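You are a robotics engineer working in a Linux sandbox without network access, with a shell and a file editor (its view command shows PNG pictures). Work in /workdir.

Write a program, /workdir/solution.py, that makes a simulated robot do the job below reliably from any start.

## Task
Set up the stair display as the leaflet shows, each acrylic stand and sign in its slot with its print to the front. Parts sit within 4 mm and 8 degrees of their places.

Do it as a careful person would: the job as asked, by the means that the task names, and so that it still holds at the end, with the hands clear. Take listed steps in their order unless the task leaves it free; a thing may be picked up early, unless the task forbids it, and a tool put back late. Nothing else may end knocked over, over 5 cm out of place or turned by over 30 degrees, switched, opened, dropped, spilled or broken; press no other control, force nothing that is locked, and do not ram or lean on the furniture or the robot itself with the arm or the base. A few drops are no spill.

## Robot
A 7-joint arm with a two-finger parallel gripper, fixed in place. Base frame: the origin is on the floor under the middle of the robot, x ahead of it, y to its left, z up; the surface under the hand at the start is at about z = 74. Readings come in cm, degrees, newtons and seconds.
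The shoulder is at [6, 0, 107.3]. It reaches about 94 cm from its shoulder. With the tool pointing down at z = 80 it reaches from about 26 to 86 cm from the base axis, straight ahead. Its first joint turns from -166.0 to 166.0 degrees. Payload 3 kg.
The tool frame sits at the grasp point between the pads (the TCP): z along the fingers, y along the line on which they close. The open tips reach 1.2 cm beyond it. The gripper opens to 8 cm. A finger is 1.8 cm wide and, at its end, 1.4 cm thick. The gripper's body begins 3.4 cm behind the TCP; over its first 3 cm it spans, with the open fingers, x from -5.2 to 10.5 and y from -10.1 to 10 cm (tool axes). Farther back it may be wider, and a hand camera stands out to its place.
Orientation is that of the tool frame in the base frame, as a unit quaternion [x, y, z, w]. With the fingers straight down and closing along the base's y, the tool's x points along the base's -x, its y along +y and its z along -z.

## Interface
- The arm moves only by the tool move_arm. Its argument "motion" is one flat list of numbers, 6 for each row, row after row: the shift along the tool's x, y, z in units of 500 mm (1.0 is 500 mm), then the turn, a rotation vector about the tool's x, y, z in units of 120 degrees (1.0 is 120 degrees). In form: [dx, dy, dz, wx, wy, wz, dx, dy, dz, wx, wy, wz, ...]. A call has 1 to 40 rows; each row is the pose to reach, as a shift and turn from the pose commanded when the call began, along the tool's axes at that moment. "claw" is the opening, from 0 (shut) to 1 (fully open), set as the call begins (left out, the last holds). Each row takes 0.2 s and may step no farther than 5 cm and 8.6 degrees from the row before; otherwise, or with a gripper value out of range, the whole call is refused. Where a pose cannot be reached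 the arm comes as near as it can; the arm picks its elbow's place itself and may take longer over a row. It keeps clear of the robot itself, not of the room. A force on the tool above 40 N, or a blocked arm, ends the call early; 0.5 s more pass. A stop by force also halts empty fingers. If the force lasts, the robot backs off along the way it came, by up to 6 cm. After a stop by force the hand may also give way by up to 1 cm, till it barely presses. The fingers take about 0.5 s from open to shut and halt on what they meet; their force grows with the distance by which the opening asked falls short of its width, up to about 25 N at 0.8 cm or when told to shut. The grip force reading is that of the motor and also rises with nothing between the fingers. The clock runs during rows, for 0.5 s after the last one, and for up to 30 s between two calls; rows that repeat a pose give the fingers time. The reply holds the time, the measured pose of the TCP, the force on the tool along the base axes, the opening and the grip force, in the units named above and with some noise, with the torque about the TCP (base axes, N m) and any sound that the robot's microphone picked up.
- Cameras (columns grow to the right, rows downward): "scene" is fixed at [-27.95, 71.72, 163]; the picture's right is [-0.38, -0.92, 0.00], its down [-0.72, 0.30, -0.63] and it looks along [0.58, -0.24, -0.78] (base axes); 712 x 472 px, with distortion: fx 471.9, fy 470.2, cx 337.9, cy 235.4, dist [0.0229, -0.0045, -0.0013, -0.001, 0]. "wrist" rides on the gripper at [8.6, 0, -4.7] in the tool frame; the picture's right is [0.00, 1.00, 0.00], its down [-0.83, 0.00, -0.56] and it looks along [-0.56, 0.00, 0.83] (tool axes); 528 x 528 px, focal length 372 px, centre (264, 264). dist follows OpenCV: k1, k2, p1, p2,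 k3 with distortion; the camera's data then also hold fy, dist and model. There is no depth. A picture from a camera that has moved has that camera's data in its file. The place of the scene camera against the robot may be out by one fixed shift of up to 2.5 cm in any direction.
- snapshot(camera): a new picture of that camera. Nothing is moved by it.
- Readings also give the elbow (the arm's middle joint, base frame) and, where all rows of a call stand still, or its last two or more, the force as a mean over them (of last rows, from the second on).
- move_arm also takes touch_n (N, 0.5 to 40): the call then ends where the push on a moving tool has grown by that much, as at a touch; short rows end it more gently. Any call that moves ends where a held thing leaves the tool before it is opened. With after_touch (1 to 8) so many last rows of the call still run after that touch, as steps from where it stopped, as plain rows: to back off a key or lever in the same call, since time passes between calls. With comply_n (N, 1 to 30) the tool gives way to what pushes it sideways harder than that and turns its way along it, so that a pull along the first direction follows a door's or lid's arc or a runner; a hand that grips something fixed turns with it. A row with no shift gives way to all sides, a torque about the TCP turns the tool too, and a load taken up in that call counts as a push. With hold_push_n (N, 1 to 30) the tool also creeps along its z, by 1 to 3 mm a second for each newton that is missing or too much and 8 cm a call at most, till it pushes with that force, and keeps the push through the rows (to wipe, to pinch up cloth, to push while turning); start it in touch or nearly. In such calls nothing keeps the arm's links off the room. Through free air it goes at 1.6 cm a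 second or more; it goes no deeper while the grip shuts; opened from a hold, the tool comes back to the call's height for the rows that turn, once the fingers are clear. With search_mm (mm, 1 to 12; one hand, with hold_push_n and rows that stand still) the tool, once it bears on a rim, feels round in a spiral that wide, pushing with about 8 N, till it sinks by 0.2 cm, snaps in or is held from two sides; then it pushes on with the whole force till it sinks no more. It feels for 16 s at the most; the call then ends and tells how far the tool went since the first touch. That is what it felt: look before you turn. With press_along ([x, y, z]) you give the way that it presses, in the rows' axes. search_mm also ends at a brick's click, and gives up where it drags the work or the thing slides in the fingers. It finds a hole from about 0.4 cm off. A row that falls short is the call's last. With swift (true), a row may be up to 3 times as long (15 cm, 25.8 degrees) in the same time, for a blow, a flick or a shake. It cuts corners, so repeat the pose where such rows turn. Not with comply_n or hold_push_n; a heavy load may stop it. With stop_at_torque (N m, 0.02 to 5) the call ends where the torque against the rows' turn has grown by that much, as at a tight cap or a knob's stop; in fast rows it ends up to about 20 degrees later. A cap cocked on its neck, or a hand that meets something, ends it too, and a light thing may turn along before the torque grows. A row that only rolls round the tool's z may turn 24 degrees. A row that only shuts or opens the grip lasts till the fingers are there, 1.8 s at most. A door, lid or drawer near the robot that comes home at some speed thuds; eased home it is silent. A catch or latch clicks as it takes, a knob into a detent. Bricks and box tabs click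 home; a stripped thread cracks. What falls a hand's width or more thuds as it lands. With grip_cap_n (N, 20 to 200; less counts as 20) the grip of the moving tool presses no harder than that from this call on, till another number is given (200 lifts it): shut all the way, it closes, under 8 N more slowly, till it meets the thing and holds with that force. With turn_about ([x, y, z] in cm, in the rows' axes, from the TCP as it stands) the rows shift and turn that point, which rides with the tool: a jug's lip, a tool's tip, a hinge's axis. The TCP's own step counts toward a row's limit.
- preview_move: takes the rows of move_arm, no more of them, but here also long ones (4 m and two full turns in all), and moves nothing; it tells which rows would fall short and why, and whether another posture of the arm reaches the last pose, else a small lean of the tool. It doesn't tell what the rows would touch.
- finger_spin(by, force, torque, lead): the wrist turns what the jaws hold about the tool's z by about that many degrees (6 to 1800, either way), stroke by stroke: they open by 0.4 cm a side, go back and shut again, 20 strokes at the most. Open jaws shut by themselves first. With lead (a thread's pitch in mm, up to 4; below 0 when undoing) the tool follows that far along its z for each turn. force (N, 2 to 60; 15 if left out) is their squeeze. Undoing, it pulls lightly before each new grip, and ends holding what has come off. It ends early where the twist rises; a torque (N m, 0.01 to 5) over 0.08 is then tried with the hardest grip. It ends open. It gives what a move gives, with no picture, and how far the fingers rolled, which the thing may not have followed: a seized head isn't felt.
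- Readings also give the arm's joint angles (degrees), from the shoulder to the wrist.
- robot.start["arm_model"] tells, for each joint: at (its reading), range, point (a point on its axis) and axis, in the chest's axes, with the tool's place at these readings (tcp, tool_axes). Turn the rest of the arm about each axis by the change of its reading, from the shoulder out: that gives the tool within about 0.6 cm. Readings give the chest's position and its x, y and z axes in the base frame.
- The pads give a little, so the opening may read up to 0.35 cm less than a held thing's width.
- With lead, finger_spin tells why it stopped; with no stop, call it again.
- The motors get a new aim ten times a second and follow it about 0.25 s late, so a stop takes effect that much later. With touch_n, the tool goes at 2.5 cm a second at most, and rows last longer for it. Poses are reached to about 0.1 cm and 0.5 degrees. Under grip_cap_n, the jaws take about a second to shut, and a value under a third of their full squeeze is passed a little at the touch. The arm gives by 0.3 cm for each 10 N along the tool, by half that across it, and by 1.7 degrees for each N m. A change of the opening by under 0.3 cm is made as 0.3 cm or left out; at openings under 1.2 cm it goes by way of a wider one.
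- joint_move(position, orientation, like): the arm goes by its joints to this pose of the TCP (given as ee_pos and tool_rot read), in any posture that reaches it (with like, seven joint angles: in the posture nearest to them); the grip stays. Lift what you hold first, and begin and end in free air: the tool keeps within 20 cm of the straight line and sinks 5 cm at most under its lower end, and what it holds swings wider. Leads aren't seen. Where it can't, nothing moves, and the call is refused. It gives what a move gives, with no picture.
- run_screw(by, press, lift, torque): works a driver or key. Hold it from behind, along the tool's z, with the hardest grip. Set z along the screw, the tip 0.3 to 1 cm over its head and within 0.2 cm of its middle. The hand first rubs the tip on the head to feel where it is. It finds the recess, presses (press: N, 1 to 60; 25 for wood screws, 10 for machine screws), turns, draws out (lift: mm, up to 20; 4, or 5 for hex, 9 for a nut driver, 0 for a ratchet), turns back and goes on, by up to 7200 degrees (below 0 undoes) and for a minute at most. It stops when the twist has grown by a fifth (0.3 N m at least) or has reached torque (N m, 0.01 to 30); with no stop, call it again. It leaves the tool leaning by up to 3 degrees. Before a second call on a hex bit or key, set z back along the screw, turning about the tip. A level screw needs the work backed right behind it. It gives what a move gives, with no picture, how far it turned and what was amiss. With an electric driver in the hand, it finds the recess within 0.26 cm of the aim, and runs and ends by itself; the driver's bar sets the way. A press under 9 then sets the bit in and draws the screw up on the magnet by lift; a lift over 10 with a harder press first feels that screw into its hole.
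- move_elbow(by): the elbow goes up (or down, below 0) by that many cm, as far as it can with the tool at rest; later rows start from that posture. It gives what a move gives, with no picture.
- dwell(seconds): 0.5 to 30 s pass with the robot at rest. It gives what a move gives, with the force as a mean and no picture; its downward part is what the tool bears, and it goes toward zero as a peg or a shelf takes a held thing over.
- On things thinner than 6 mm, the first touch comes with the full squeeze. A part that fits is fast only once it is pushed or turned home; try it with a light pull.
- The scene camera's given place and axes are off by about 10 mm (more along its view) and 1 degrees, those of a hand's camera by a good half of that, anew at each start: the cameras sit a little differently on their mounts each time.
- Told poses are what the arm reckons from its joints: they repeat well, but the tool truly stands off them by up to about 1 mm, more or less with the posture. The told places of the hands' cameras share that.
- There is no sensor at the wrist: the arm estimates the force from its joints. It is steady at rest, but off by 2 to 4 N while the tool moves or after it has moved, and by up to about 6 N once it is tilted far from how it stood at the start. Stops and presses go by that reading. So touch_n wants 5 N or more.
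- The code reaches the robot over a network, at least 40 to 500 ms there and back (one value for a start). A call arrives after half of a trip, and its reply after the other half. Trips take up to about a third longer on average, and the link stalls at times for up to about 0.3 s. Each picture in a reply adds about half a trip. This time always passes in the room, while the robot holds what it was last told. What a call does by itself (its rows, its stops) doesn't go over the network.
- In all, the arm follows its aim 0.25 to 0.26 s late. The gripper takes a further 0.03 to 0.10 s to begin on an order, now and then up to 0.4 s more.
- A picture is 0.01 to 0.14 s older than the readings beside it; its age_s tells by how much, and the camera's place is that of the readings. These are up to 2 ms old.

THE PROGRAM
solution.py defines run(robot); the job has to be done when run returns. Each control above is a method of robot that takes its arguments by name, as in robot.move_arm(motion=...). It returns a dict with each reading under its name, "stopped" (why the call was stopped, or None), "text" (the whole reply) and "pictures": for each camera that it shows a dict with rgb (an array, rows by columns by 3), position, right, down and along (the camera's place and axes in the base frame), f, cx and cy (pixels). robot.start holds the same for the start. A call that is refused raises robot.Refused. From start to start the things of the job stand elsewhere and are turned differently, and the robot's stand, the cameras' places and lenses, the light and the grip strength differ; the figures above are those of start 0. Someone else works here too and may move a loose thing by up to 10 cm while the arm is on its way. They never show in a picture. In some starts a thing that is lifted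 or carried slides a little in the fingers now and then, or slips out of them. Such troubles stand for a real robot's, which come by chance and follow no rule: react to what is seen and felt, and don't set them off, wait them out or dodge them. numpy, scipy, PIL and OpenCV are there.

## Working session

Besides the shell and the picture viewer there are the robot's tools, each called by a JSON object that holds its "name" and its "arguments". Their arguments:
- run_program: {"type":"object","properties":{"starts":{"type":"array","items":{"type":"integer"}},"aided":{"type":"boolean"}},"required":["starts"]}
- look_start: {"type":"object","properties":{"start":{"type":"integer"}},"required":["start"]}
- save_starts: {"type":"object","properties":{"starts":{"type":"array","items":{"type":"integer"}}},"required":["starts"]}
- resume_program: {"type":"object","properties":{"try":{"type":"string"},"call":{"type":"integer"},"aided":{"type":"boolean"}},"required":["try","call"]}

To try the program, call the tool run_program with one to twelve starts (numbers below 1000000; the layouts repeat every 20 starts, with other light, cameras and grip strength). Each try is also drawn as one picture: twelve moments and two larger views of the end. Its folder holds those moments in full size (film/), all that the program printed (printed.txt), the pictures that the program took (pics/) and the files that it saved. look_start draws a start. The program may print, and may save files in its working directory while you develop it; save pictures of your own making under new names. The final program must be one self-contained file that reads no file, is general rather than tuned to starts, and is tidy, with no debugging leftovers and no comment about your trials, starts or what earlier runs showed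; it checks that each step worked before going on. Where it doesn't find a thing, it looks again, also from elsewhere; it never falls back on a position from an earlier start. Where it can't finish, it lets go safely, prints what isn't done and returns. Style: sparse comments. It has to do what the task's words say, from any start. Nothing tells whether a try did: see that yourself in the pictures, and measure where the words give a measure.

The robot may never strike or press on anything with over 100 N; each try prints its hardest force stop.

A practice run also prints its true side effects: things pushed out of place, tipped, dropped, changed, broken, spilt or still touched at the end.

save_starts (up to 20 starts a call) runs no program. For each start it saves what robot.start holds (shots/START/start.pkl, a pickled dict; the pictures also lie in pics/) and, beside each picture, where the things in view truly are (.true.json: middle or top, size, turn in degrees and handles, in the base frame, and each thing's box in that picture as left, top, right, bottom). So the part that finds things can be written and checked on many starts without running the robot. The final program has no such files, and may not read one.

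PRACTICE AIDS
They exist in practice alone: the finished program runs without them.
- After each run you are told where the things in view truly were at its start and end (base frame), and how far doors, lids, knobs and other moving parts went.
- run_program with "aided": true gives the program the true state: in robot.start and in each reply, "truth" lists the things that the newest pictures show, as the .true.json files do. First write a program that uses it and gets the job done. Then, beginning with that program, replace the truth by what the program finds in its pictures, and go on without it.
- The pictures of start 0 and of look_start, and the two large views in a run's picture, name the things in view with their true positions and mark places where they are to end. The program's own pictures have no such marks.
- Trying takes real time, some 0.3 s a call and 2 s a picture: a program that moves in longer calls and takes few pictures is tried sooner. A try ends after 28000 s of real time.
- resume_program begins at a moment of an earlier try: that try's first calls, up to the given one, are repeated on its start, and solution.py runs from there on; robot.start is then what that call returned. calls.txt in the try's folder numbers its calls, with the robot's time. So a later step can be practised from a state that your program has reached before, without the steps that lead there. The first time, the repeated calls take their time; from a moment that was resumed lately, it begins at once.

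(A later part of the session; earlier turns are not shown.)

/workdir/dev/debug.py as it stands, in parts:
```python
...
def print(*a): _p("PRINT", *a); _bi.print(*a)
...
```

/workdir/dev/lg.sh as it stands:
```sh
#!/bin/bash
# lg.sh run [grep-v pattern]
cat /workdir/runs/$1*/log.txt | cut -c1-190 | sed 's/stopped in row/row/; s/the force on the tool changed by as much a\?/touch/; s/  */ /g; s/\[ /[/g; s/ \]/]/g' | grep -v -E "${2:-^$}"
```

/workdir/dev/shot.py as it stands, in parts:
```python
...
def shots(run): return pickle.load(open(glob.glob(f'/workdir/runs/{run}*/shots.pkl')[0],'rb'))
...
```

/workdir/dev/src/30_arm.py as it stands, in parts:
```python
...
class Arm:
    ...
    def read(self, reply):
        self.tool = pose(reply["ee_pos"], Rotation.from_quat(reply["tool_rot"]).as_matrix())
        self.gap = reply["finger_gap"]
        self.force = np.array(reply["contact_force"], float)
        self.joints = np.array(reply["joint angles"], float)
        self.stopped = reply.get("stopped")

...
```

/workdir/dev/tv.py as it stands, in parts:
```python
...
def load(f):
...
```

{"name": "run_program", "arguments": {"starts": [43,51,48,41,44,49,58,54], "aided": true}}

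```text
start 43: the program ran to its end; ended at 580 s after 309 calls; force stops 0; side effects: none; picture: runs/013_start43/film.png
truly, at the start (base frame, cm): display base middle [48.6, 52.9, 75.1], turned 142.0 degrees; stepped side panel middle [33.4, 83.2, 80.6], turned -63.0 degrees; stepped side panel middle [38.7, 86.0, 80.6], turned -63.0 degrees; slotted shelf middle [9.1, 65.0, 74.5], turned -49.0 degrees; slotted shelf middle [20.0, 67.0, 74.5], turned -51.0 degrees; slotted shelf middle [21.4, 76.5, 74.5], turned -43.0 degrees; frog acrylic stand middle [69.4, 26.0, 77.9], turned -47.0 degrees; price sign middle [80.3, 25.3, 77.7], turned -47.0 degrees; bird acrylic stand middle [69.3, 36.9, 77.7], turned -47.0 degrees; cat acrylic stand middle [69.4, 15.0, 78.0], turned -47.0 degrees; rabbit acrylic stand middle [74.8, 31.1, 78.3], turned -47.0 degrees; bear acrylic stand middle [58.4, 26.6, 77.9], turned -47.0 degrees; cloud acrylic stand middle [74.8, 20.2, 77.7], turned -47.0 degrees; star acrylic stand middle [63.9, 20.8, 78.0], turned -47.0 degrees; fish acrylic stand middle [63.9, 31.8, 77.7], turned -47.0 degrees; name plate middle [80.1, 36.2, 77.0], turned -47.0 degrees
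truly, at the end (base frame, cm): display base middle [48.6, 52.9, 75.1], turned 142.0 degrees; stepped side panel middle [56.4, 45.3, 80.4], turned -128.0 degrees; stepped side panel middle [39.4, 58.6, 80.4], turned -128.0 degrees; slotted shelf middle [51.2, 56.3, 78.3], turned -38.0 degrees; slotted shelf middle [48.0, 52.1, 81.9], turned -38.0 degrees; slotted shelf middle [44.8, 48.1, 85.5], turned 142.0 degrees; frog acrylic stand middle [56.2, 52.3, 80.6], turned 142.0 degrees; price sign middle [51.1, 56.3, 80.5], turned 142.0 degrees; bird acrylic stand middle [46.1, 60.2, 80.5], turned 143.0 degrees; cat acrylic stand middle [53.0, 48.1, 84.4], turned 142.0 degrees; rabbit acrylic stand middle [48.0, 52.1, 84.7], turned 141.0 degrees; bear acrylic stand middle [42.9, 56.1, 84.2], turned 142.0 degrees; cloud acrylic stand middle [49.9, 44.1, 87.7], turned 142.0 degrees; star acrylic stand middle [44.8, 48.1, 88.0], turned 142.0 degrees; fish acrylic stand middle [39.7, 52.1, 87.7], turned 142.0 degrees; name plate middle [53.8, 59.6, 76.8], turned 142.0 degrees
frog: the frog slipped out of the fingers
The display is set up.

start 51: the program ran to its end; ended at 573 s after 289 calls; force stops 0; side effects: none; picture: runs/013_start51/film.png
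truly, at the start (base frame, cm): display base middle [41.1, 47.4, 75.1], turned 46.0 degrees; stepped side panel middle [41.5, 72.2, 80.6], turned -47.0 degrees; stepped side panel middle [45.8, 76.3, 80.6], turned -47.0 degrees; slotted shelf middle [10.7, 54.4, 74.5], turned -46.0 degrees; slotted shelf middle [17.6, 59.8, 74.5], turned -48.0 degrees; slotted shelf middle [27.7, 70.3, 74.5], turned -36.0 degrees; frog acrylic stand middle [65.9, 27.5, 77.9], turned -42.0 degrees; price sign middle [76.9, 27.8, 77.7], turned -42.0 degrees; bird acrylic stand middle [65.0, 38.5, 77.7], turned -42.0 degrees; cat acrylic stand middle [66.8, 16.6, 78.0], turned -42.0 degrees; rabbit acrylic stand middle [70.9, 33.1, 78.3], turned -42.0 degrees; bear acrylic stand middle [54.9, 27.3, 77.9], turned -42.0 degrees; cloud acrylic stand middle [71.8, 22.2, 77.7], turned -42.0 degrees; star acrylic stand middle [60.9, 22.0, 78.0], turned -42.0 degrees; fish acrylic stand middle [60.0, 32.9, 77.7], turned -42.0 degrees; name plate middle [75.8, 38.5, 77.0], turned -42.0 degrees
truly, at the end (base frame, cm): display base middle [41.1, 47.4, 75.1], turned 46.0 degrees; stepped side panel middle [32.7, 40.5, 80.4], turned 136.0 degrees; stepped side panel middle [47.7, 56.0, 80.4], turned 136.0 degrees; slotted shelf middle [40.3, 48.2, 81.9], turned -134.0 degrees; slotted shelf middle [44.0, 44.4, 78.3], turned -134.0 degrees; slotted shelf middle [36.5, 51.8, 85.5], turned 46.0 degrees; frog acrylic stand middle [39.6, 39.8, 80.6], turned 46.0 degrees; price sign middle [44.0, 44.4, 80.5], turned 46.0 degrees; bird acrylic stand middle [48.5, 49.1, 80.5], turned 46.0 degrees; cat acrylic stand middle [35.8, 43.5, 84.4], turned 46.0 degrees; rabbit acrylic stand middle [40.3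, 48.2, 84.7], turned 46.0 degrees; bear acrylic stand middle [44.7, 52.8, 84.2], turned 46.0 degrees; cloud acrylic stand middle [32.1, 47.2, 87.7], turned 46.0 degrees; star acrylic stand middle [36.5, 51.8, 88.0], turned 46.0 degrees; fish acrylic stand middle [41.0, 56.4, 87.7], turned 46.0 degrees; name plate middle [47.2, 41.5, 76.8], turned 46.0 degrees
The display is set up.

start 48: the program ran to its end; ended at 473 s after 287 calls; force stops 0; side effects: none; picture: runs/013_start48/film.png
truly, at the start (base frame, cm): display base middle [38.2, 42.2, 75.1], turned -121.0 degrees; stepped side panel middle [28.5, 70.0, 80.6], turned -41.0 degrees; stepped side panel middle [32.4, 74.6, 80.6], turned -41.0 degrees; slotted shelf middle [1.9, 57.5, 74.5], turned -44.0 degrees; slotted shelf middle [7.8, 62.3, 74.5], turned -46.0 degrees; slotted shelf middle [18.6, 63.2, 74.5], turned -37.0 degrees; frog acrylic stand middle [62.6, 20.6, 77.9], turned -72.0 degrees; price sign middle [72.2, 15.3, 77.7], turned -72.0 degrees; bird acrylic stand middle [67.4, 30.5, 77.7], turned -72.0 degrees; cat acrylic stand middle [57.9, 10.7, 78.0], turned -72.0 degrees; rabbit acrylic stand middle [69.8, 22.9, 78.3], turned -72.0 degrees; bear acrylic stand middle [53.1, 26.0, 77.9], turned -72.0 degrees; cloud acrylic stand middle [65.0, 13.0, 77.7], turned -72.0 degrees; star acrylic stand middle [55.5, 18.4, 78.0], turned -72.0 degrees; fish acrylic stand middle [60.2, 28.2, 77.7], turned -72.0 degrees; name plate middle [76.7, 25.1, 77.0], turned -72.0 degrees
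truly, at the end (base frame, cm): display base middle [38.2, 42.2, 75.1], turned -121.0 degrees; stepped side panel middle [44.8, 50.8, 80.4], turned -31.0 degrees; stepped side panel middle [33.6, 32.4, 80.4], turned -31.0 degrees; slotted shelf middle [43.5, 39.0, 85.5], turned -121.0 degrees; slotted shelf middle [34.5, 44.4, 78.3], turned -121.0 degrees; slotted shelf middle [39.0, 41.7, 81.9], turned -121.0 degrees; frog acrylic stand middle [37.9, 49.9, 80.6], turned -121.0 degrees; price sign middle [34.5, 44.5, 80.5], turned -121.0 degrees; bird acrylic stand middle [31.2, 39.0, 80.5], turned -120.0 degrees; cat acrylic stand middle [42.4, 47.2, 84.4], turned -121.0 degrees; rabbit acrylic stand middle [39.1, 41.7, 84.7], turned -121.0 degrees; bear acrylic stand middle [35.7, 36.3, 84.2], turned -121.0 degrees; cloud acrylic stand middle [46.8, 44.5, 87.7], turned -122.0 degrees; star acrylic stand middle [43.5, 39.1, 88.0], turned -121.0 degrees; fish acrylic stand middle [40.1, 33.6, 87.7], turned -121.0 degrees; name plate middle [30.9, 46.6, 76.8], turned -121.0 degrees
The display is set up.

start 41: the program ran to its end; ended at 50 s after 28 calls; force stops 0; side effects: none; picture: runs/013_start41/film.png
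truly, at the start (base frame, cm): display base middle [29.8, 47.8, 75.1], turned -140.0 degrees; stepped side panel middle [28.5, 81.0, 80.6], turned -51.0 degrees; stepped side panel middle [33.2, 84.8, 80.6], turned -51.0 degrees; slotted shelf middle [-0.5, 61.3, 74.5], turned -36.0 degrees; slotted shelf middle [8.3, 64.1, 74.5], turned -45.0 degrees; slotted shelf middle [15.7, 73.7, 74.5], turned -46.0 degrees; frog acrylic stand middle [52.6, 22.4, 77.9], turned -28.0 degrees; price sign middle [63.2, 25.2, 77.7], turned -28.0 degrees; bird acrylic stand middle [49.1, 32.8, 77.7], turned -28.0 degrees; cat acrylic stand middle [56.1, 12.0, 78.0], turned -28.0 degrees; rabbit acrylic stand middle [56.2, 29.0, 78.3], turned -28.0 degrees; bear acrylic stand middle [42.0, 19.6, 77.9], turned -28.0 degrees; cloud acrylic stand middle [59.7, 18.6, 77.7], turned -28.0 degrees; star acrylic stand middle [49.1, 15.8, 78.0], turned -28.0 degrees; fish acrylic stand middle [45.6, 26.1, 77.7], turned -28.0 degrees; name plate middle [59.6, 35.4, 77.0], turned -28.0 degrees
truly, at the end (base frame, cm): display base middle [29.8, 47.8, 75.1], turned -140.0 degrees; stepped side panel middle [28.5, 81.0, 80.6], turned -51.0 degrees; stepped side panel middle [33.2, 84.8, 80.6], turned -51.0 degrees; slotted shelf middle [-0.5, 61.3, 74.5], turned -36.0 degrees; slotted shelf middle [8.3, 64.1, 74.5], turned -45.0 degrees; slotted shelf middle [15.7, 73.7, 74.5], turned -46.0 degrees; frog acrylic stand middle [52.6, 22.4, 77.9], turned -28.0 degrees; price sign middle [63.2, 25.2, 77.7], turned -28.0 degrees; bird acrylic stand middle [49.1, 32.8, 77.7], turned -28.0 degrees; cat acrylic stand middle [56.1, 12.0, 78.0], turned -28.0 degrees; rabbit acrylic stand middle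 [56.2, 29.0, 78.3], turned -28.0 degrees; bear acrylic stand middle [42.0, 19.6, 77.9], turned -28.0 degrees; cloud acrylic stand middle [59.7, 18.6, 77.7], turned -28.0 degrees; star acrylic stand middle [49.1, 15.8, 78.0], turned -28.0 degrees; fish acrylic stand middle [45.6, 26.1, 77.7], turned -28.0 degrees; name plate middle [59.6, 35.4, 77.0], turned -28.0 degrees
could not find the base, leaflet, tray, shelf, shelf, shelf, rack
Not in place: side panel, side panel, shelf, shelf, shelf, cloud, star, fish, cat, rabbit, bear, frog, bird, price, name plate

start 44: the program ran to its end; ended at 590 s after 322 calls; force stops 0; side effects: none; picture: runs/013_start44/film.png
truly, at the start (base frame, cm): display base middle [63.7, 25.6, 75.1], turned 0.0 degrees; stepped side panel middle [74.5, 50.1, 80.6], turned -76.0 degrees; stepped side panel middle [80.3, 51.5, 80.6], turned -76.0 degrees; slotted shelf middle [42.7, 59.4, 74.5], turned -93.0 degrees; slotted shelf middle [51.1, 53.0, 74.5], turned -88.0 degrees; slotted shelf middle [59.6, 59.4, 74.5], turned -84.0 degrees; frog acrylic stand middle [56.3, -10.6, 77.9], turned -81.0 degrees; price sign middle [64.9, -17.4, 77.7], turned -81.0 degrees; bird acrylic stand middle [62.5, -1.6, 77.7], turned -81.0 degrees; cat acrylic stand middle [50.1, -19.6, 78.0], turned -81.0 degrees; rabbit acrylic stand middle [63.7, -9.5, 78.3], turned -81.0 degrees; bear acrylic stand middle [47.7, -3.8, 77.9], turned -81.0 degrees; cloud acrylic stand middle [57.5, -18.5, 77.7], turned -81.0 degrees; star acrylic stand middle [48.9, -11.7, 78.0], turned -81.0 degrees; fish acrylic stand middle [55.1, -2.7, 77.7], turned -81.0 degrees; name plate middle [70.9, -8.4, 77.0], turned -81.0 degrees
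truly, at the end (base frame, cm): display base middle [63.7, 25.6, 75.1], turned 0.0 degrees; stepped side panel middle [53.0, 26.8, 80.4], turned 90.0 degrees; stepped side panel middle [74.6, 26.7, 80.4], turned 90.0 degrees; slotted shelf middle [63.8, 21.4, 78.3], turned 180.0 degrees; slotted shelf middle [63.8, 26.5, 81.9], turned 180.0 degrees; slotted shelf middle [63.8, 31.7, 85.5], turned 0.0 degrees; frog acrylic stand middle [57.4, 21.4, 80.6], turned 0.0 degrees; price sign middle [63.8, 21.4, 80.5], turned 0.0 degrees; bird acrylic stand middle [70.2, 21.3, 80.5], turned 0.0 degrees; cat acrylic stand middle [57.4, 26.5, 84.4], turned -1.0 degrees; rabbit acrylic stand middle [63.8, 26.5, 84.7], turned -1.0 degrees; bear acrylic stand middle [70.2, 26.5, 84.2], turned 0.0 degrees; cloud acrylic stand middle [57.4, 31.7, 87.7], turned 0.0 degrees; star acrylic stand middle [63.8, 31.7, 88.0], turned 0.0 degrees; fish acrylic stand middle [70.2, 31.6, 87.7], turned 0.0 degrees; name plate middle [63.7, 17.1, 76.8], turned 0.0 degrees
shelf: the shelf slipped out of the fingers
shelf: it has been moved
The display is set up.

start 49: the program ran to its end; ended at 760 s after 414 calls; force stops 0; side effects: none; picture: runs/013_start49/film.png
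truly, at the start (base frame, cm): display base middle [56.1, 21.5, 75.1], turned -87.0 degrees; stepped side panel middle [70.2, 54.2, 80.6], turned -84.0 degrees; stepped side panel middle [76.2, 54.8, 80.6], turned -84.0 degrees; slotted shelf middle [44.2, 52.1, 74.5], turned -91.0 degrees; slotted shelf middle [51.7, 56.0, 74.5], turned -86.0 degrees; slotted shelf middle [61.1, 50.8, 74.5], turned -100.0 degrees; frog acrylic stand middle [59.7, -7.1, 77.9], turned -88.0 degrees; price sign middle [67.4, -14.8, 77.7], turned -88.0 degrees; bird acrylic stand middle [66.9, 1.1, 77.7], turned -88.0 degrees; cat acrylic stand middle [52.4, -15.4, 78.0], turned -88.0 degrees; rabbit acrylic stand middle [67.2, -6.8, 78.3], turned -88.0 degrees; bear acrylic stand middle [51.9, 0.6, 77.9], turned -88.0 degrees; cloud acrylic stand middle [59.9, -15.1, 77.7], turned -88.0 degrees; star acrylic stand middle [52.2, -7.3, 78.0], turned -88.0 degrees; fish acrylic stand middle [59.4, 0.9, 77.7], turned -88.0 degrees; name plate middle [74.5, -6.6, 77.0], turned -88.0 degrees
truly, at the end (base frame, cm): display base middle [56.1, 21.5, 75.1], turned -87.0 degrees; stepped side panel middle [56.7, 32.3, 80.4], turned 3.0 degrees; stepped side panel middle [57.8, 10.8, 80.4], turned 3.0 degrees; slotted shelf middle [51.8, 21.3, 78.3], turned -87.0 degrees; slotted shelf middle [57.0, 21.6, 81.9], turned -87.0 degrees; slotted shelf middle [62.2, 21.8, 85.5], turned -87.0 degrees; frog acrylic stand middle [51.5, 27.7, 80.6], turned -87.0 degrees; price sign middle [51.8, 21.4, 80.5], turned -87.0 degrees; bird acrylic stand middle [52.2, 15.0, 80.5], turned -87.0 degrees; cat acrylic stand middle [56.7, 28.0, 84.4], turned -87.0 degrees; rabbit acrylic stand middle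 [57.0, 21.6, 84.7], turned -87.0 degrees; bear acrylic stand middle [57.4, 15.2, 84.2], turned -87.0 degrees; cloud acrylic stand middle [61.8, 28.3, 87.7], turned -87.0 degrees; star acrylic stand middle [62.2, 21.9, 88.0], turned -87.0 degrees; fish acrylic stand middle [62.6, 15.4, 87.7], turned -87.0 degrees; name plate middle [47.6, 21.1, 76.8], turned -87.0 degrees
name plate: it does not go in
name plate: it does not go in
The display is set up.

start 58: the program ran to its end; ended at 550 s after 341 calls; force stops 0; side effects: none; picture: runs/013_start58/film.png
truly, at the start (base frame, cm): display base middle [47.4, 46.6, 75.1], turned 43.0 degrees; stepped side panel middle [32.1, 76.9, 80.6], turned -47.0 degrees; stepped side panel middle [36.5, 81.0, 80.6], turned -47.0 degrees; slotted shelf middle [20.4, 55.9, 74.5], turned -38.0 degrees; slotted shelf middle [40.7, 63.2, 74.5], turned 41.0 degrees; slotted shelf middle [17.8, 73.7, 74.5], turned -56.0 degrees; frog acrylic stand middle [64.6, 25.4, 77.9], turned -40.0 degrees; price sign middle [75.6, 26.0, 77.7], turned -40.0 degrees; bird acrylic stand middle [63.4, 36.3, 77.7], turned -40.0 degrees; cat acrylic stand middle [65.8, 14.5, 78.0], turned -40.0 degrees; rabbit acrylic stand middle [69.5, 31.1, 78.3], turned -40.0 degrees; bear acrylic stand middle [53.7, 24.9, 77.9], turned -40.0 degrees; cloud acrylic stand middle [70.7, 20.3, 77.7], turned -40.0 degrees; star acrylic stand middle [59.8, 19.7, 78.0], turned -40.0 degrees; fish acrylic stand middle [58.6, 30.6, 77.7], turned -40.0 degrees; name plate middle [74.2, 36.7, 77.0], turned -40.0 degrees
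truly, at the end (base frame, cm): display base middle [47.4, 46.6, 75.1], turned 43.0 degrees; stepped side panel middle [38.7, 40.2, 80.4], turned 133.0 degrees; stepped side panel middle [54.6, 54.8, 80.4], turned 133.0 degrees; slotted shelf middle [50.4, 43.6, 78.3], turned -137.0 degrees; slotted shelf middle [46.8, 47.3, 81.9], turned -138.0 degrees; slotted shelf middle [43.2, 51.1, 85.5], turned -137.0 degrees; frog acrylic stand middle [45.7, 39.2, 80.6], turned 42.0 degrees; price sign middle [50.4, 43.6, 80.5], turned 43.0 degrees; bird acrylic stand middle [55.0, 47.9, 80.5], turned 43.0 degrees; cat acrylic stand middle [42.1, 43.0, 84.4], turned 43.0 degrees; rabbit acrylic stand middle [46.8, 47.3, 84.7], turned 43.0 degrees; bear acrylic stand middle [51.6, 51.6, 84.2], turned 42.0 degrees; cloud acrylic stand middle [38.5, 46.8, 87.7], turned 43.0 degrees; star acrylic stand middle [43.2, 51.1, 88.0], turned 43.0 degrees; fish acrylic stand middle [48.0, 55.5, 87.7], turned 43.0 degrees; name plate middle [53.2, 40.4, 76.8], turned 43.0 degrees
The display is set up.

start 54: the program ran to its end; ended at 732 s after 430 calls; force stops 0; side effects: none; picture: runs/013_start54/film.png
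truly, at the start (base frame, cm): display base middle [47.2, -37.4, 75.1], turned -32.0 degrees; stepped side panel middle [75.7, -23.0, 80.6], turned -103.0 degrees; stepped side panel middle [81.5, -24.3, 80.6], turned -103.0 degrees; slotted shelf middle [66.2, 5.2, 74.5], turned 40.0 degrees; slotted shelf middle [65.8, -6.7, 74.5], turned -137.0 degrees; slotted shelf middle [65.6, -16.7, 74.5], turned -134.0 degrees; frog acrylic stand middle [21.5, -55.0, 77.9], turned -147.0 degrees; price sign middle [18.9, -65.7, 77.7], turned -147.0 degrees; bird acrylic stand middle [32.3, -57.0, 77.7], turned -147.0 degrees; cat acrylic stand middle [10.7, -53.1, 78.0], turned -147.0 degrees; rabbit acrylic stand middle [25.6, -61.3, 78.3], turned -147.0 degrees; bear acrylic stand middle [24.2, -44.4, 77.9], turned -147.0 degrees; cloud acrylic stand middle [14.8, -59.4, 77.7], turned -147.0 degrees; star acrylic stand middle [17.5, -48.7, 78.0], turned -147.0 degrees; fish acrylic stand middle [28.2, -50.7, 77.7], turned -147.0 degrees; name plate middle [29.6, -67.4, 77.0], turned -147.0 degrees
truly, at the end (base frame, cm): display base middle [47.2, -37.5, 75.1], turned -32.0 degrees; stepped side panel middle [57.0, -42.2, 80.4], turned 58.0 degrees; stepped side panel middle [38.7, -30.7, 80.4], turned 58.0 degrees; slotted shelf middle [50.6, -32.2, 85.5], turned -32.0 degrees; slotted shelf middle [44.9, -41.0, 78.3], turned 148.0 degrees; slotted shelf middle [47.7, -36.6, 81.9], turned 148.0 degrees; frog acrylic stand middle [39.5, -37.6, 80.6], turned -32.0 degrees; price sign middle [44.9, -41.0, 80.5], turned -32.0 degrees; bird acrylic stand middle [50.3, -44.4, 80.5], turned -32.0 degrees; cat acrylic stand middle [42.3, -33.2, 84.4], turned -32.0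 degrees; rabbit acrylic stand middle [47.7, -36.5, 84.7], turned -32.0 degrees; bear acrylic stand middle [53.2, -40.0, 84.2], turned -32.0 degrees; cloud acrylic stand middle [45.1, -28.7, 87.7], turned -32.0 degrees; star acrylic stand middle [50.5, -32.2, 88.0], turned -32.0 degrees; fish acrylic stand middle [56.0, -35.6, 87.7], turned -32.0 degrees; name plate middle [42.7, -44.6, 76.8], turned -32.0 degrees
shelf: it did not stay in its slot
shelf: it does not go in
shelf: the shelf slipped out of the fingers
The display is set up.
```

```bash
cd /workdir; dev/lg.sh 013_start41 | head -30; python3 dev/shot.py 013_start41 raw1 1,2,3,4,5,6 0.8 3
```

```text
[9 10s p4] detect base False
[13 20s p6] detect base False
[23 34s p11] detect base False
[27 47s p13] detect base False
[27 47s p13] PRINT could not find the base, leaflet, tray, shelf, shelf, shelf, rack
[28 50s p13] PRINT Not in place: side panel, side panel, shelf, shelf, shelf, cloud, star, fish, cat, rabbit, bear, frog, bird, price, name plate
[28 50s p13] real 50 cpu 6
```

View /workdir/v/raw1.png

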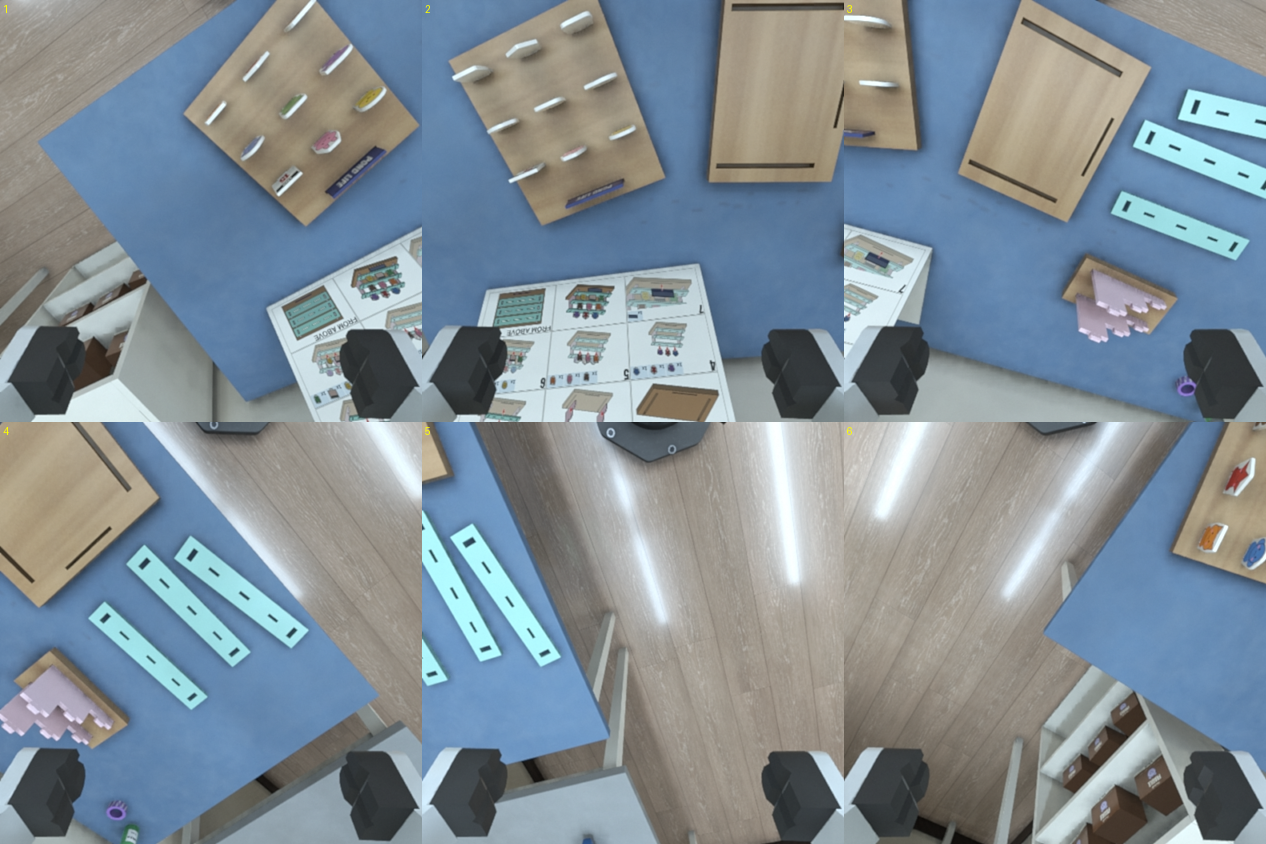

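```bash
cd /workdir; cat > dev/t19.py <<'E'
exec(open('/workdir/dev/shot.py').read())
ch=lambda c:(np.log(c+6)[[0,2]]-np.log(c+6)[1])
for f in sorted(glob.glob('runs/01[1-9]*/shots.pkl')):
    S=pickle.load(open(f,'rb')); ims=[cv2.imdecode(s['pic']['rgb'],1).astype(np.float32) for s in S[:4]]
    px=np.vstack([i[:400:6,::6].reshape(-1,3) for i in ims]); L=np.log(px+6); blue=L[:,2]-L[:,0]
    table=np.median(px[blue>np.percentile(blue,70)],0)
    fin=np.median(np.vstack([i[490:525,:12].reshape(-1,3) for i in ims]+[i[490:525,-12:].reshape(-1,3) for i in ims]),0)
    b=np.log(S[-1]['balance'])[[0,2]]
    print(f[5:17],'bal',b.round(2),'table',ch(table).round(2),(ch(table)+b).round(2),table.round(),'finger',(ch(fin)+b).round(2),fin.round())
for n in range(20):
    s=pickle.load(open(f'shots/{n}/start.pkl','rb')); o=[]
    for c in ('scene','wrist'):
        i=s['pictures'][c]['rgb'].astype(np.float32); px=i[:400:4,::4].reshape(-1,3); L=np.log(px+6); blue=L[:,2]-L[:,0]
        o.append(ch(np.median(px[blue>np.percentile(blue,93)],0)).round(2))
    print(n,*o,end=' | ')
E
python3 dev/t19.py
```

```text
011_start2/s bal [ 0.06 -0.05] table [-0.22  0.19] [-0.16  0.14] [ 88. 111. 135.] finger [ 0.03 -0.09] [133. 137. 131.]
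012_start0/s bal [-0.01 -0.07] table [-0.18  0.2 ] [-0.18  0.13] [106. 128. 157.] finger [ 0.01 -0.08] [148. 146. 144.]
012_start30/ bal [ 0.03 -0.06] table [-0.18  0.17] [-0.16  0.12] [ 83. 101. 121.] finger [ 0.03 -0.09] [130. 130. 126.]
012_start36/ bal [-0.02  0.01] table [-0.13  0.13] [-0.15  0.14] [104. 119. 137.] finger [ 0.01 -0.06] [150. 144. 135.]
012_start8/s bal [ 0.02 -0.08] table [-0.16  0.16] [-0.13  0.08] [123. 145. 171.] finger [ 0.05 -0.11] [173. 169. 165.]
013_start41/ bal [0. 0.] table [-0.29  0.25] [-0.29  0.25] [ 94. 127. 164.] finger [-0.1   0.04] [141. 156. 162.]
013_start43/ bal [ 0.02 -0.07] table [-0.2   0.22] [-0.18  0.15] [ 89. 110. 139.] finger [-0.02 -0.05] [146. 152. 155.]
013_start44/ bal [ 0.02 -0.08] table [-0.19  0.23] [-0.17  0.14] [ 85. 104. 132.] finger [ 0.01 -0.04] [141. 143. 149.]
013_start48/ bal [ 0.04 -0.05] table [-0.2   0.17] [-0.16  0.11] [ 90. 111. 132.] finger [ 0.04 -0.09] [146. 146. 142.]
013_start49/ bal [-0.   -0.05] table [-0.14  0.18] [-0.14  0.13] [ 92. 107. 129.] finger [ 0.03 -0.07] [134. 130. 127.]
013_start51/ bal [ 0.01 -0.03] table [-0.18  0.16] [-0.17  0.13] [ 94. 114. 135.] finger [ 0.02 -0.07] [132. 131. 126.]
013_start54/ bal [-0.   -0.03] table [-0.16  0.17] [-0.16  0.14] [ 99. 117. 140.] finger [ 0.03 -0.08] [123. 119. 114.]
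013_start58/ bal [ 0.02 -0.02] table [-0.2   0.17] [-0.18  0.15] [ 94. 116. 138.] finger [ 0.01 -0.06] [121. 122. 118.]
0 [-0.22  0.22] [-0.19  0.21] | 1 [-0.22  0.18] [-0.19  0.17] | 2 [-0.18  0.14] [-0.24  0.2 ] | 3 [-0.19  0.22] [-0.19  0.23] | 4 [-0.26  0.25] [-0.22  0.21] | 5 [-0.18  0.16] [-0.19  0.2 ] | 6 [-0.21  0.18] [-0.2   0.16] | 7 [-0.15  0.16] [-0.17  0.14] | 8 [-0.17  0.18] [-0.17  0.17] | 9 [-0.19  0.19] [-0.23  0.17] | 10 [-0.19  0.16] [-0.17  0.16] | 11 [-0.21  0.18] [-0.23  0.2 ] | 12 [-0.17  0.14] [-0.27  0.19] | 13 [-0.26  0.23] [-0.2   0.19] | 14 [-0.29  0.19] [-0.18  0.14] | 15 [-0.18  0.14] [-0.21  0.17] | 16 [-0.16  0.13] [-0.15  0.11] | 17 [-0.2   0.17] [-0.21  0.17] | 18 [-0.21  0.18] [-0.18  0.17] | 19 [-0.18  0.21] [-0.2   0.21] | 
```

```bash
cd /workdir; dev/lg.sh 013_start49 'truth|detect' | awk '/STEP name/{f=1} f' | cut -c1-140 | head -90
```

```text
[255 484s p62] STEP name plate c7.2 w0.5 tcp[0. 4.2 0.] tilt0/5 -> front True rel0.7/5
[257 492s p63] fit tray+1 v1 q0.71/0.86 n112 [-0.02 0.02 -0.02] [-0. -0. -0.1]
[257 492s p63] fit name plate+0 v1 q0.67/0.63 n67 [-0. 0.02 -0.01] [0.2 -0.1 0.1]
[261 499s p63] picked gap 0.4 q [-35. 52. 36. 92. -38. 49. -76.]
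[263 505s p64] fit name plate+0 v1 q0.71/0.72 n69 [0. -0.01 0.01] [-0.3 0.3 0.1]
[263 505s p64] fit base+14 v1 q0.66/0.76 n424 [-0.03 -0.04 0.] [0. -0. 0.1]
[266 510s p65] fit name plate+0 v1 q0.71/0.73 n69 [0.01 -0. 0.01] [-0. 0.4 0.]
[266 510s p65] fit base+14 v1 q0.55/0.56 n168 [0.02 -0.01 0.] [0. 0. -0.]
[268 514s p65] stop: row 7: touch [] [47.23, 21.16, 80.2] [-1.0, -0.6, 2.0] 0.4
[269 516s p65] stop: row 5: touch [] [47.23, 21.1, 80.15] [-0.1, -1.6, 0.4] 0.4
[269 516s p65] insert False left 0.54 of 0.7 off [0.04 -0.06] [-0.1 -1.6 0.4]
[273 520s p66] fit name plate+0 v1 q0.71/0.74 n68 [0.01 -0.01 0.01] [0.3 0.4 0.]
[273 520s p66] fit base+14 v1 q0.56/0.63 n164 [-0.01 0. -0.01] [0. 0. -0.]
[275 524s p66] stop: row 6: touch [] [47.15, 21.22, 80.25] [0.2, -0.6, 1.3] 0.4
[276 526s p66] stop: row 5: touch [] [47.19, 21.14, 80.16] [0.6, -2.0, 0.2] 0.4
[277 528s p66] stop: row 4: touch [] [47.25, 21.1, 80.1] [0.1, -1.1, 0.2] 0.4
[277 528s p66] insert False left 0.51 of 0.7 off [0.05 -0.09] [0.1 -1.1 0.2]
[281 532s p67] fit name plate+0 v1 q0.69/0.71 n67 [0. 0. 0.01] [0.1 0.1 0.]
[281 532s p67] fit base+14 v1 q0.55/0.52 n173 [0.01 0.01 0.03] [-0. 0. -0.]
[283 536s p67] stop: row 8: touch [] [47.21, 20.99, 80.02] [-0.2, 1.1, 0.1] 0.4
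[284 538s p67] stop: row 4: touch [] [47.2, 20.97, 79.97] [1.1, 0.5, -0.9] 0.4
[284 538s p67] insert False left 0.36 of 0.7 off [0.04 -0.01] [1.1 0.5 -0.9]
[288 542s p68] fit name plate+0 v1 q0.70/0.72 n67 [0.01 0. 0.] [-0.1 -0. 0.]
[288 542s p68] fit base+14 v1 q0.58/0.50 n170 [-0.01 -0. 0.01] [0. 0. -0.]
[290 546s p68] stop: row 8: touch [] [47.2, 21.29, 80.23] [-0.6, 0.9, 1.4] 0.4
[291 548s p68] stop: row 4: touch [] [47.25, 21.27, 80.21] [-2.9, -1.3, 2.2] 0.4
[291 548s p68] insert False left 0.59 of 0.7 off [-0.01 -0.09] [-2.9 -1.3 2.2]
[295 552s p69] fit name plate+0 v1 q0.68/0.70 n67 [0.01 -0. 0.] [0.2 -0.1 -0.]
[295 552s p69] fit base+14 v1 q0.55/0.76 n163 [-0.03 0.03 -0.02] [0. 0. 0.1]
[297 556s p69] stop: row 4: touch [] [47.36, 21.19, 80.49] [0.5, -0.7, 1.3] 0.4
[298 557s p69] stop: row 4: touch [] [47.38, 21.21, 80.44] [0.9, -0.6, -0.4] 0.4
[298 557s p69] insert False left 0.84 of 0.7 off [-0.06 -0.1] [0.9 -0.6 -0.4]
[302 564s p69] stop: row 8: touch [] [47.2, 21.09, 80.09] [0.4, 0.4, -0.1] 0.4
[303 565s p69] stop: row 5: touch [] [47.22, 21.06, 80.06] [1.9, -1.1, -0.2] 0.4
[303 565s p69] insert False left 0.46 of 0.7 off [0.09 -0.14] [1.9 -1.1 -0.2]
[304 567s p69] PRINT name plate: it does not go in
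[306 573s p70] fit name plate+0 v1 q0.76/0.78 n67 [-0.01 0. -0.] [-0.3 -0.3 -0.]
[306 573s p70] fit tray+0 v1 q0.97/0.96 n30 [0.01 -0.02 -0.] [-0. -0. 0.2]
[309 579s p70] stop: row 11: touch [] [74.38, -6.53, 79.32] [0.3, 0.0, 1.5] 0.4
[310 581s p70] insert True left 0.13 of 1.0 off [-0.06 0.] [-2. 0.9 6.8]
[313 584s p71] fit tray+1 v1 q0.73/0.96 n157 [0. 0. -0.01] [-0. -0. -0.1]
[313 584s p71] fit name plate+0 v1 q0.68/0.67 n103 [-0.01 -0. 0.03] [-0.1 0.3 -0.1]
[315 588s p72] fit base+14 v1 q0.75/0.88 n1323 [0.08 -0.01 -0.] [0. 0. 0.]
[316 588s p72] STEP name plate c7.2 w0.5 tcp[0. 4.2 0.] tilt0/5 -> front True rel0.7/5
[318 596s p73] fit tray+1 v1 q0.72/0.95 n148 [-0.02 0. -0.] [-0. 0. 0.]
[318 596s p73] fit name plate+0 v1 q0.68/0.67 n107 [-0.02 -0. 0.03] [-0. 0.4 -0.1]
[322 603s p73] picked gap 0.4 q [-35. 52. 36. 91. -37. 49. -77.]
[324 609s p74] fit name plate+0 v1 q0.77/0.79 n65 [0.06 -0. 0.03] [-0.1 -0.1 0.1]
[324 609s p74] fit base+14 v1 q0.68/0.69 n423 [-0.06 -0. -0.01] [0. -0. -0.]
[327 614s p75] fit name plate+0 v1 q0.73/0.75 n65 [0.01 -0. 0.01] [0. 0.3 0.]
[327 614s p75] fit base+14 v1 q0.57/0.59 n160 [0.01 -0.01 0.03] [-0. 0. -0.1]
[329 618s p75] stop: row 5: touch [] [47.23, 21.1, 80.29] [-0.1, 0.4, -0.6] 0.4
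[330 620s p75] stop: row 4: touch [] [47.26, 21.07, 80.21] [-0.4, -0.8, 0.3] 0.4
[331 621s p75] stop: row 4: touch [] [47.26, 21.05, 80.19] [-0.5, 0.1, 1.0] 0.4
[331 621s p75] insert False left 0.6 of 0.7 off [0.06 -0.09] [-0.5 0.1 1.]
[335 625s p76] fit name plate+0 v1 q0.73/0.75 n68 [0.01 -0.01 0.01] [0.2 0.3 -0.1]
[335 625s p76] fit base+14 v1 q0.54/0.56 n161 [0. 0.01 -0.02] [0. 0. -0.1]
[337 629s p76] stop: row 6: touch [] [47.22, 21.08, 80.27] [-0.2, -0.9, 0.0] 0.4
[338 631s p76] stop: row 5: touch [] [47.19, 21.08, 80.27] [-1.3, -2.0, 3.1] 0.4
[338 631s p76] insert False left 0.71 of 0.7 off [0.02 -0.03] [-1.3 -2. 3.1]
[342 635s p77] fit name plate+0 v1 q0.71/0.73 n67 [0. 0. 0.] [-0. 0.1 0.]
[342 635s p77] fit base+14 v1 q0.54/0.63 n164 [0.01 -0.01 0.] [0. 0. -0.]
[344 640s p77] stop: row 7: touch [] [47.24, 20.99, 80.13] [-0.7, 0.1, 1.8] 0.4
[345 641s p77] stop: row 4: touch [] [47.23, 20.96, 80.1] [0.6, 0.6, 0.8] 0.4
[345 641s p77] insert False left 0.55 of 0.7 off [0.01 -0.06] [0.6 0.6 0.8]
[349 645s p78] fit name plate+0 v1 q0.70/0.72 n67 [0. 0. 0.] [-0.1 0. 0.]
[349 645s p78] fit base+14 v1 q0.59/0.52 n157 [-0.01 0.01 0.01] [0. 0. 0.]
[351 649s p78] stop: row 5: touch [] [47.28, 21.27, 80.35] [0.1, 0.8, 0.5] 0.4
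[352 651s p78] stop: row 5: touch [] [47.28, 21.23, 80.3] [-0.7, 1.1, 0.6] 0.4
[352 651s p78] insert False left 0.74 of 0.7 off [-0.02 -0.12] [-0.7 1.1 0.6]
[356 654s p79] fit name plate+0 v1 q0.71/0.73 n68 [0.01 -0.01 0.] [0.1 0. -0.1]
[356 654s p79] fit base+14 v1 q0.56/0.59 n163 [-0.01 0.01 0.01] [0. 0. -0.]
[358 659s p79] stop: row 6: touch [] [47.37, 21.11, 80.39] [0.3, -0.7, 1.5] 0.4
[359 660s p79] stop: row 4: touch [] [47.34, 21.15, 80.36] [-0.8, -1.1, 0.7] 0.4
[359 660s p79] insert False left 0.8 of 0.7 off [-0.05 -0.06] [-0.8 -1.1 0.7]
[363 664s p80] fit name plate+0 v1 q0.71/0.73 n68 [-0. 0. 0.] [0. 0.1 0.]
[363 664s p80] fit base+14 v1 q0.56/0.56 n168 [0.02 -0.03 -0.01] [0. 0. 0.]
[365 668s p80] stop: row 7: touch [] [47.18, 21.03, 80.16] [0.5, -0.6, 0.8] 0.4
[366 670s p80] stop: row 5: touch [] [47.17, 20.99, 80.11] [0.3, 0.1, 0.5] 0.4
[366 670s p80] insert False left 0.56 of 0.7 off [0.08 -0.13] [0.3 0.1 0.5]
[367 671s p80] PRINT name plate: it does not go in
[369 677s p81] fit name plate+0 v1 q0.75/0.77 n66 [0. 0.01 0.] [-0.3 -0.3 0.1]
[369 677s p81] fit tray+0 v1 q0.97/0.97 n27 [0. -0. -0.] [-0. -0. 0.1]
[372 684s p81] insert True left 0.12 of 1.0 off [0.03 -0.02] [-0.8 0.2 5.]
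[375 687s p82] fit tray+1 v1 q0.74/0.96 n159 [-0.02 0. 0.] [-0. -0. -0.]
[375 687s p82] fit name plate+0 v1 q0.66/0.65 n107 [-0. -0. 0.02] [-0.1 0.3 -0.1]
[377 691s p83] fit base+14 v1 q0.75/0.90 n1324 [0.05 0.02 0.] [-0. 0. 0.2]
[378 691s p83] STEP name plate c7.2 w0.5 tcp[0. 4.2 0.] tilt0/5 -> front True rel0.7/5
[380 699s p84] fit tray+1 v1 q0.76/0.95 n149 [-0.03 -0.01 -0.] [-0. -0. -0.]
[380 699s p84] fit name plate+0 v1 q0.68/0.67 n107 [-0. -0. 0.01] [0. 0.1 -0.]
```

```bash
cd /workdir; dev/lg.sh 013_start49 'truth|detect' | awk '/STEP name/{f++} f>2' | cut -c1-140 | tail -n +4 | head -30; dev/lg.sh 013_start49 | grep truth | tail -5; for r in 43 51 48 44 58 54; do echo == $r; dev/lg.sh 013_start$r 'truth|detect| fit (tray|base)' | awk '/STEP name/{f=1} /INSPECT/{f=0} f' | cut -c1-130 | grep -v "fit name" | head -12; done; python3 dev/shot.py 013_start49 a 65,67 1.4 2
```

```text
[384 706s p84] picked gap 0.4 q [-35. 52. 36. 92. -37. 49. -77.]
[386 712s p85] fit name plate+0 v1 q0.76/0.77 n66 [-0.01 -0. 0.01] [-0.2 0.4 0.1]
[386 712s p85] fit base+14 v1 q0.67/0.81 n428 [-0.06 -0.02 -0.01] [0. -0. -0.]
[389 717s p86] fit name plate+0 v1 q0.73/0.75 n67 [0. -0.01 0.01] [0. 0.3 -0.]
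[389 717s p86] fit base+14 v1 q0.59/0.73 n161 [-0. -0. 0.02] [-0. 0. -0.1]
[391 722s p86] stop: row 7: touch [] [47.27, 21.06, 80.12] [-1.2, 0.2, 0.7] 0.4
[392 723s p86] stop: row 4: touch [] [47.27, 21.03, 80.09] [-1.3, -0.3, 2.3] 0.4
[392 723s p86] insert False left 0.52 of 0.7 off [0.08 -0.1] [-1.3 -0.3 2.3]
[396 727s p87] fit name plate+0 v1 q0.72/0.74 n68 [0. -0. 0.01] [0.2 0.3 -0.]
[396 727s p87] fit base+14 v1 q0.58/0.59 n160 [0.01 0.01 0.] [0. 0. -0.]
[398 732s p87] stop: row 7: touch [] [47.22, 21.11, 80.12] [-1.2, -1.3, 1.0] 0.4
[399 733s p87] stop: row 4: touch [] [47.21, 21.09, 80.09] [-0.5, 0.1, -1.2] 0.4
[399 733s p87] insert False left 0.53 of 0.7 off [0.01 -0.04] [-0.5 0.1 -1.2]
[403 737s p88] fit name plate+0 v1 q0.70/0.72 n68 [0.01 0. 0.01] [0.1 0.1 0.]
[403 737s p88] fit base+14 v1 q0.59/0.55 n160 [-0.01 -0.01 0.] [0. 0. -0.]
[405 742s p88] stop: row 8: touch [] [47.26, 20.99, 79.98] [0.6, 0.6, 0.6] 0.4
[406 744s p88] insert True left 0.06 of 0.7 off [0.01 -0.04] [0. -0.2 2.3]
[409 747s p89] fit base+15 v1 q0.70/0.91 n481 [-0.04 0.03 -0.02] [-0. -0. 0.1]
[409 747s p89] fit name plate+0 v1 q0.57/0.59 n53 [0.01 0.02 -0.01] [0.1 -0.1 0.]
[409 747s p89] INSPECT
[413 757s p91] fit base+15 v2 q0.77/0.84 n2605 [0.1 0.02 -0.01] [-0. 0. 0.]
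[413 757s p91] fit side panel+0 v2 q0.84/0.84 n58 [0. -0.03 -0.01] [0.1 0.2 -0.]
[413 757s p91] fit side panel+0 v2 q0.83/0.84 n45 [0. -0.03 0.] [-0.1 0. -0.1]
[413 757s p91] fit shelf+0 v2 q0.66/0.66 n489 [-0.02 0.03 0.01] [-0.1 -0. 0.]
[413 757s p91] fit shelf+0 v2 q0.66/0.66 n474 [-0.03 0.01 -0.02] [-0. -0.1 0.1]
[413 757s p91] fit shelf+0 v2 q0.64/0.64 n479 [-0.04 0. -0.04] [0.1 -0.1 0.1]
[413 757s p91] fit cloud+0 v2 q0.76/0.74 n122 [0.01 -0.02 -0.] [0.4 0.1 0.]
[413 757s p91] fit star+0 v2 q0.84/0.83 n143 [0.01 -0.01 0.] [0.1 0. -0.]
[413 757s p91] fit fish+0 v2 q0.78/0.75 n113 [0.04 -0. 0.] [0.1 -0.2 0.1]
[413 757s p91] fit cat+0 v2 q0.76/0.76 n154 [0.01 -0.01 -0.02] [0.2 -0.4 0.]
[369 677s p81] held truth-est [-0. 0.05 -0.08] tilt 1
[386 712s p85] held truth-est [0.01 -0.01 -0.02] tilt 5
[389 717s p86] held truth-est [0. -0.07 -0.07] tilt 5
[396 727s p87] held truth-est [0.03 0. -0.02] tilt 5
[403 737s p88] held truth-est [0.01 -0.02 -0.02] tilt 5
== 43
[287 531s p70] STEP name plate c12.1 w0.5 tcp[-0.3 4.3 0.] tilt10/9 -> front True rel0.8/5
[293 544s p71] picked gap 0.41 q [33. 70. -12. 49. 8. 53. -107.]
[300 559s p73] insert True left -0.01 of 0.6 off [-0.01 0.02] [0.2 -1.1 -0.7]
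== 51
[268 522s p64] STEP name plate c7.8 w0.5 tcp[0. 4.2 0.] tilt0/5 -> front True rel0.7/5
[274 540s p65] picked gap 0.38 q [30. 71. -2. 44. 2. 65. 70.]
[281 556s p67] insert True left 0.1 of 0.7 off [-0.02 -0.02] [-0.1 -0.8 0.7]
== 48
[252 412s p62] STEP name plate c6.7 w0.5 tcp[0. 4.2 0.] tilt0/5 -> front True rel0.7/5
[258 427s p63] picked gap 0.42 q [-2. 62. 33. 70. -35. 58. -72.]
[265 441s p65] stop: row 7: touch [] [30.59, 46.81, 80.11] [-1.8, 0.4, 1.5] 0.42
[266 442s p65] stop: row 5: touch [] [30.58, 46.79, 80.06] [-1.1, 1.3, 0.2] 0.42
[266 442s p65] insert False left 0.52 of 0.7 off [0.01 -0.04] [-1.1 1.3 0.2]
[272 449s p66] stop: row 6: touch [] [30.56, 46.83, 80.07] [-2.4, 0.0, 2.5] 0.42
[273 451s p66] stop: row 5: touch [] [30.56, 46.85, 80.06] [-2.1, -1.6, 3.1] 0.42
[273 451s p66] insert False left 0.55 of 0.7 off [-0.01 -0.02] [-2.1 -1.6 3.1]
[279 458s p67] stop: row 9: touch [] [30.55, 46.72, 79.59] [-0.2, 1.4, 2.2] 0.42
[279 458s p67] insert True left 0.12 of 0.7 off [-0.02 -0.02] [-0.2 1.4 2.2]
== 44
[300 548s p74] STEP name plate c6.6 w0.5 tcp[0. 4.2 0.] tilt0/5 -> front True rel0.7/5
[306 560s p75] picked gap 0.41 q [-26. 42. 20. 101. -21. 40. -93.]
[313 573s p77] stop: row 7: touch [] [63.7, 16.79, 80.15] [1.2, -0.6, -2.8] 0.39
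[314 574s p77] insert True left 0.08 of 0.7 off [-0.09 0.02] [-3.5 -2.1 1.4]
== 58
[299 483s p69] STEP name plate c6.9 w0.5 tcp[0. 4.2 0.] tilt0/5 -> front True rel0.7/5
[305 498s p70] picked gap 0.41 q [33. 62. -9. 60. 9. 58. 65.]
[312 511s p72] stop: row 8: touch [] [53.44, 40.09, 80.04] [-1.9, -1.1, 0.7] 0.41
[313 512s p72] stop: row 5: touch [] [53.41, 40.05, 79.99] [-2.1, -3.8, 1.6] 0.41
[313 512s p72] insert False left 0.47 of 0.7 off [0.07 0.02] [-2.1 -3.8 1.6]
[319 519s p73] stop: row 7: touch [] [53.48, 40.09, 80.06] [-1.3, -2.5, 0.8] 0.41
[320 520s p73] stop: row 5: touch [] [53.46, 40.07, 80.03] [-1.8, -2.5, 1.8] 0.41
[320 520s p73] insert False left 0.5 of 0.7 off [-0.02 0.03] [-1.8 -2.5 1.8]
[326 527s p74] stop: row 9: touch [] [53.54, 40.17, 80.12] [-0.2, -0.7, 1.3] 0.41
[327 529s p74] stop: row 5: touch [] [53.52, 40.13, 80.11] [-1.7, -2.5, 2.0] 0.41
[327 529s p74] insert False left 0.58 of 0.7 off [0.04 0.07] [-1.7 -2.5 2.]
[333 536s p75] insert True left 0.03 of 0.7 off [0.01 0.03] [0.2 -0.8 3.4]
== 54
[409 687s p95] STEP name plate c6.6 w0.5 tcp[0. 4.2 0.] tilt0/5 -> front True rel0.7/5
[415 703s p96] picked gap 0.43 q [-38. 60. -44. 82. 47. 56. 53.]
[422 718s p98] insert True left 0.13 of 0.7 off [0.02 -0.07] [-0.7 0.3 2.]
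```

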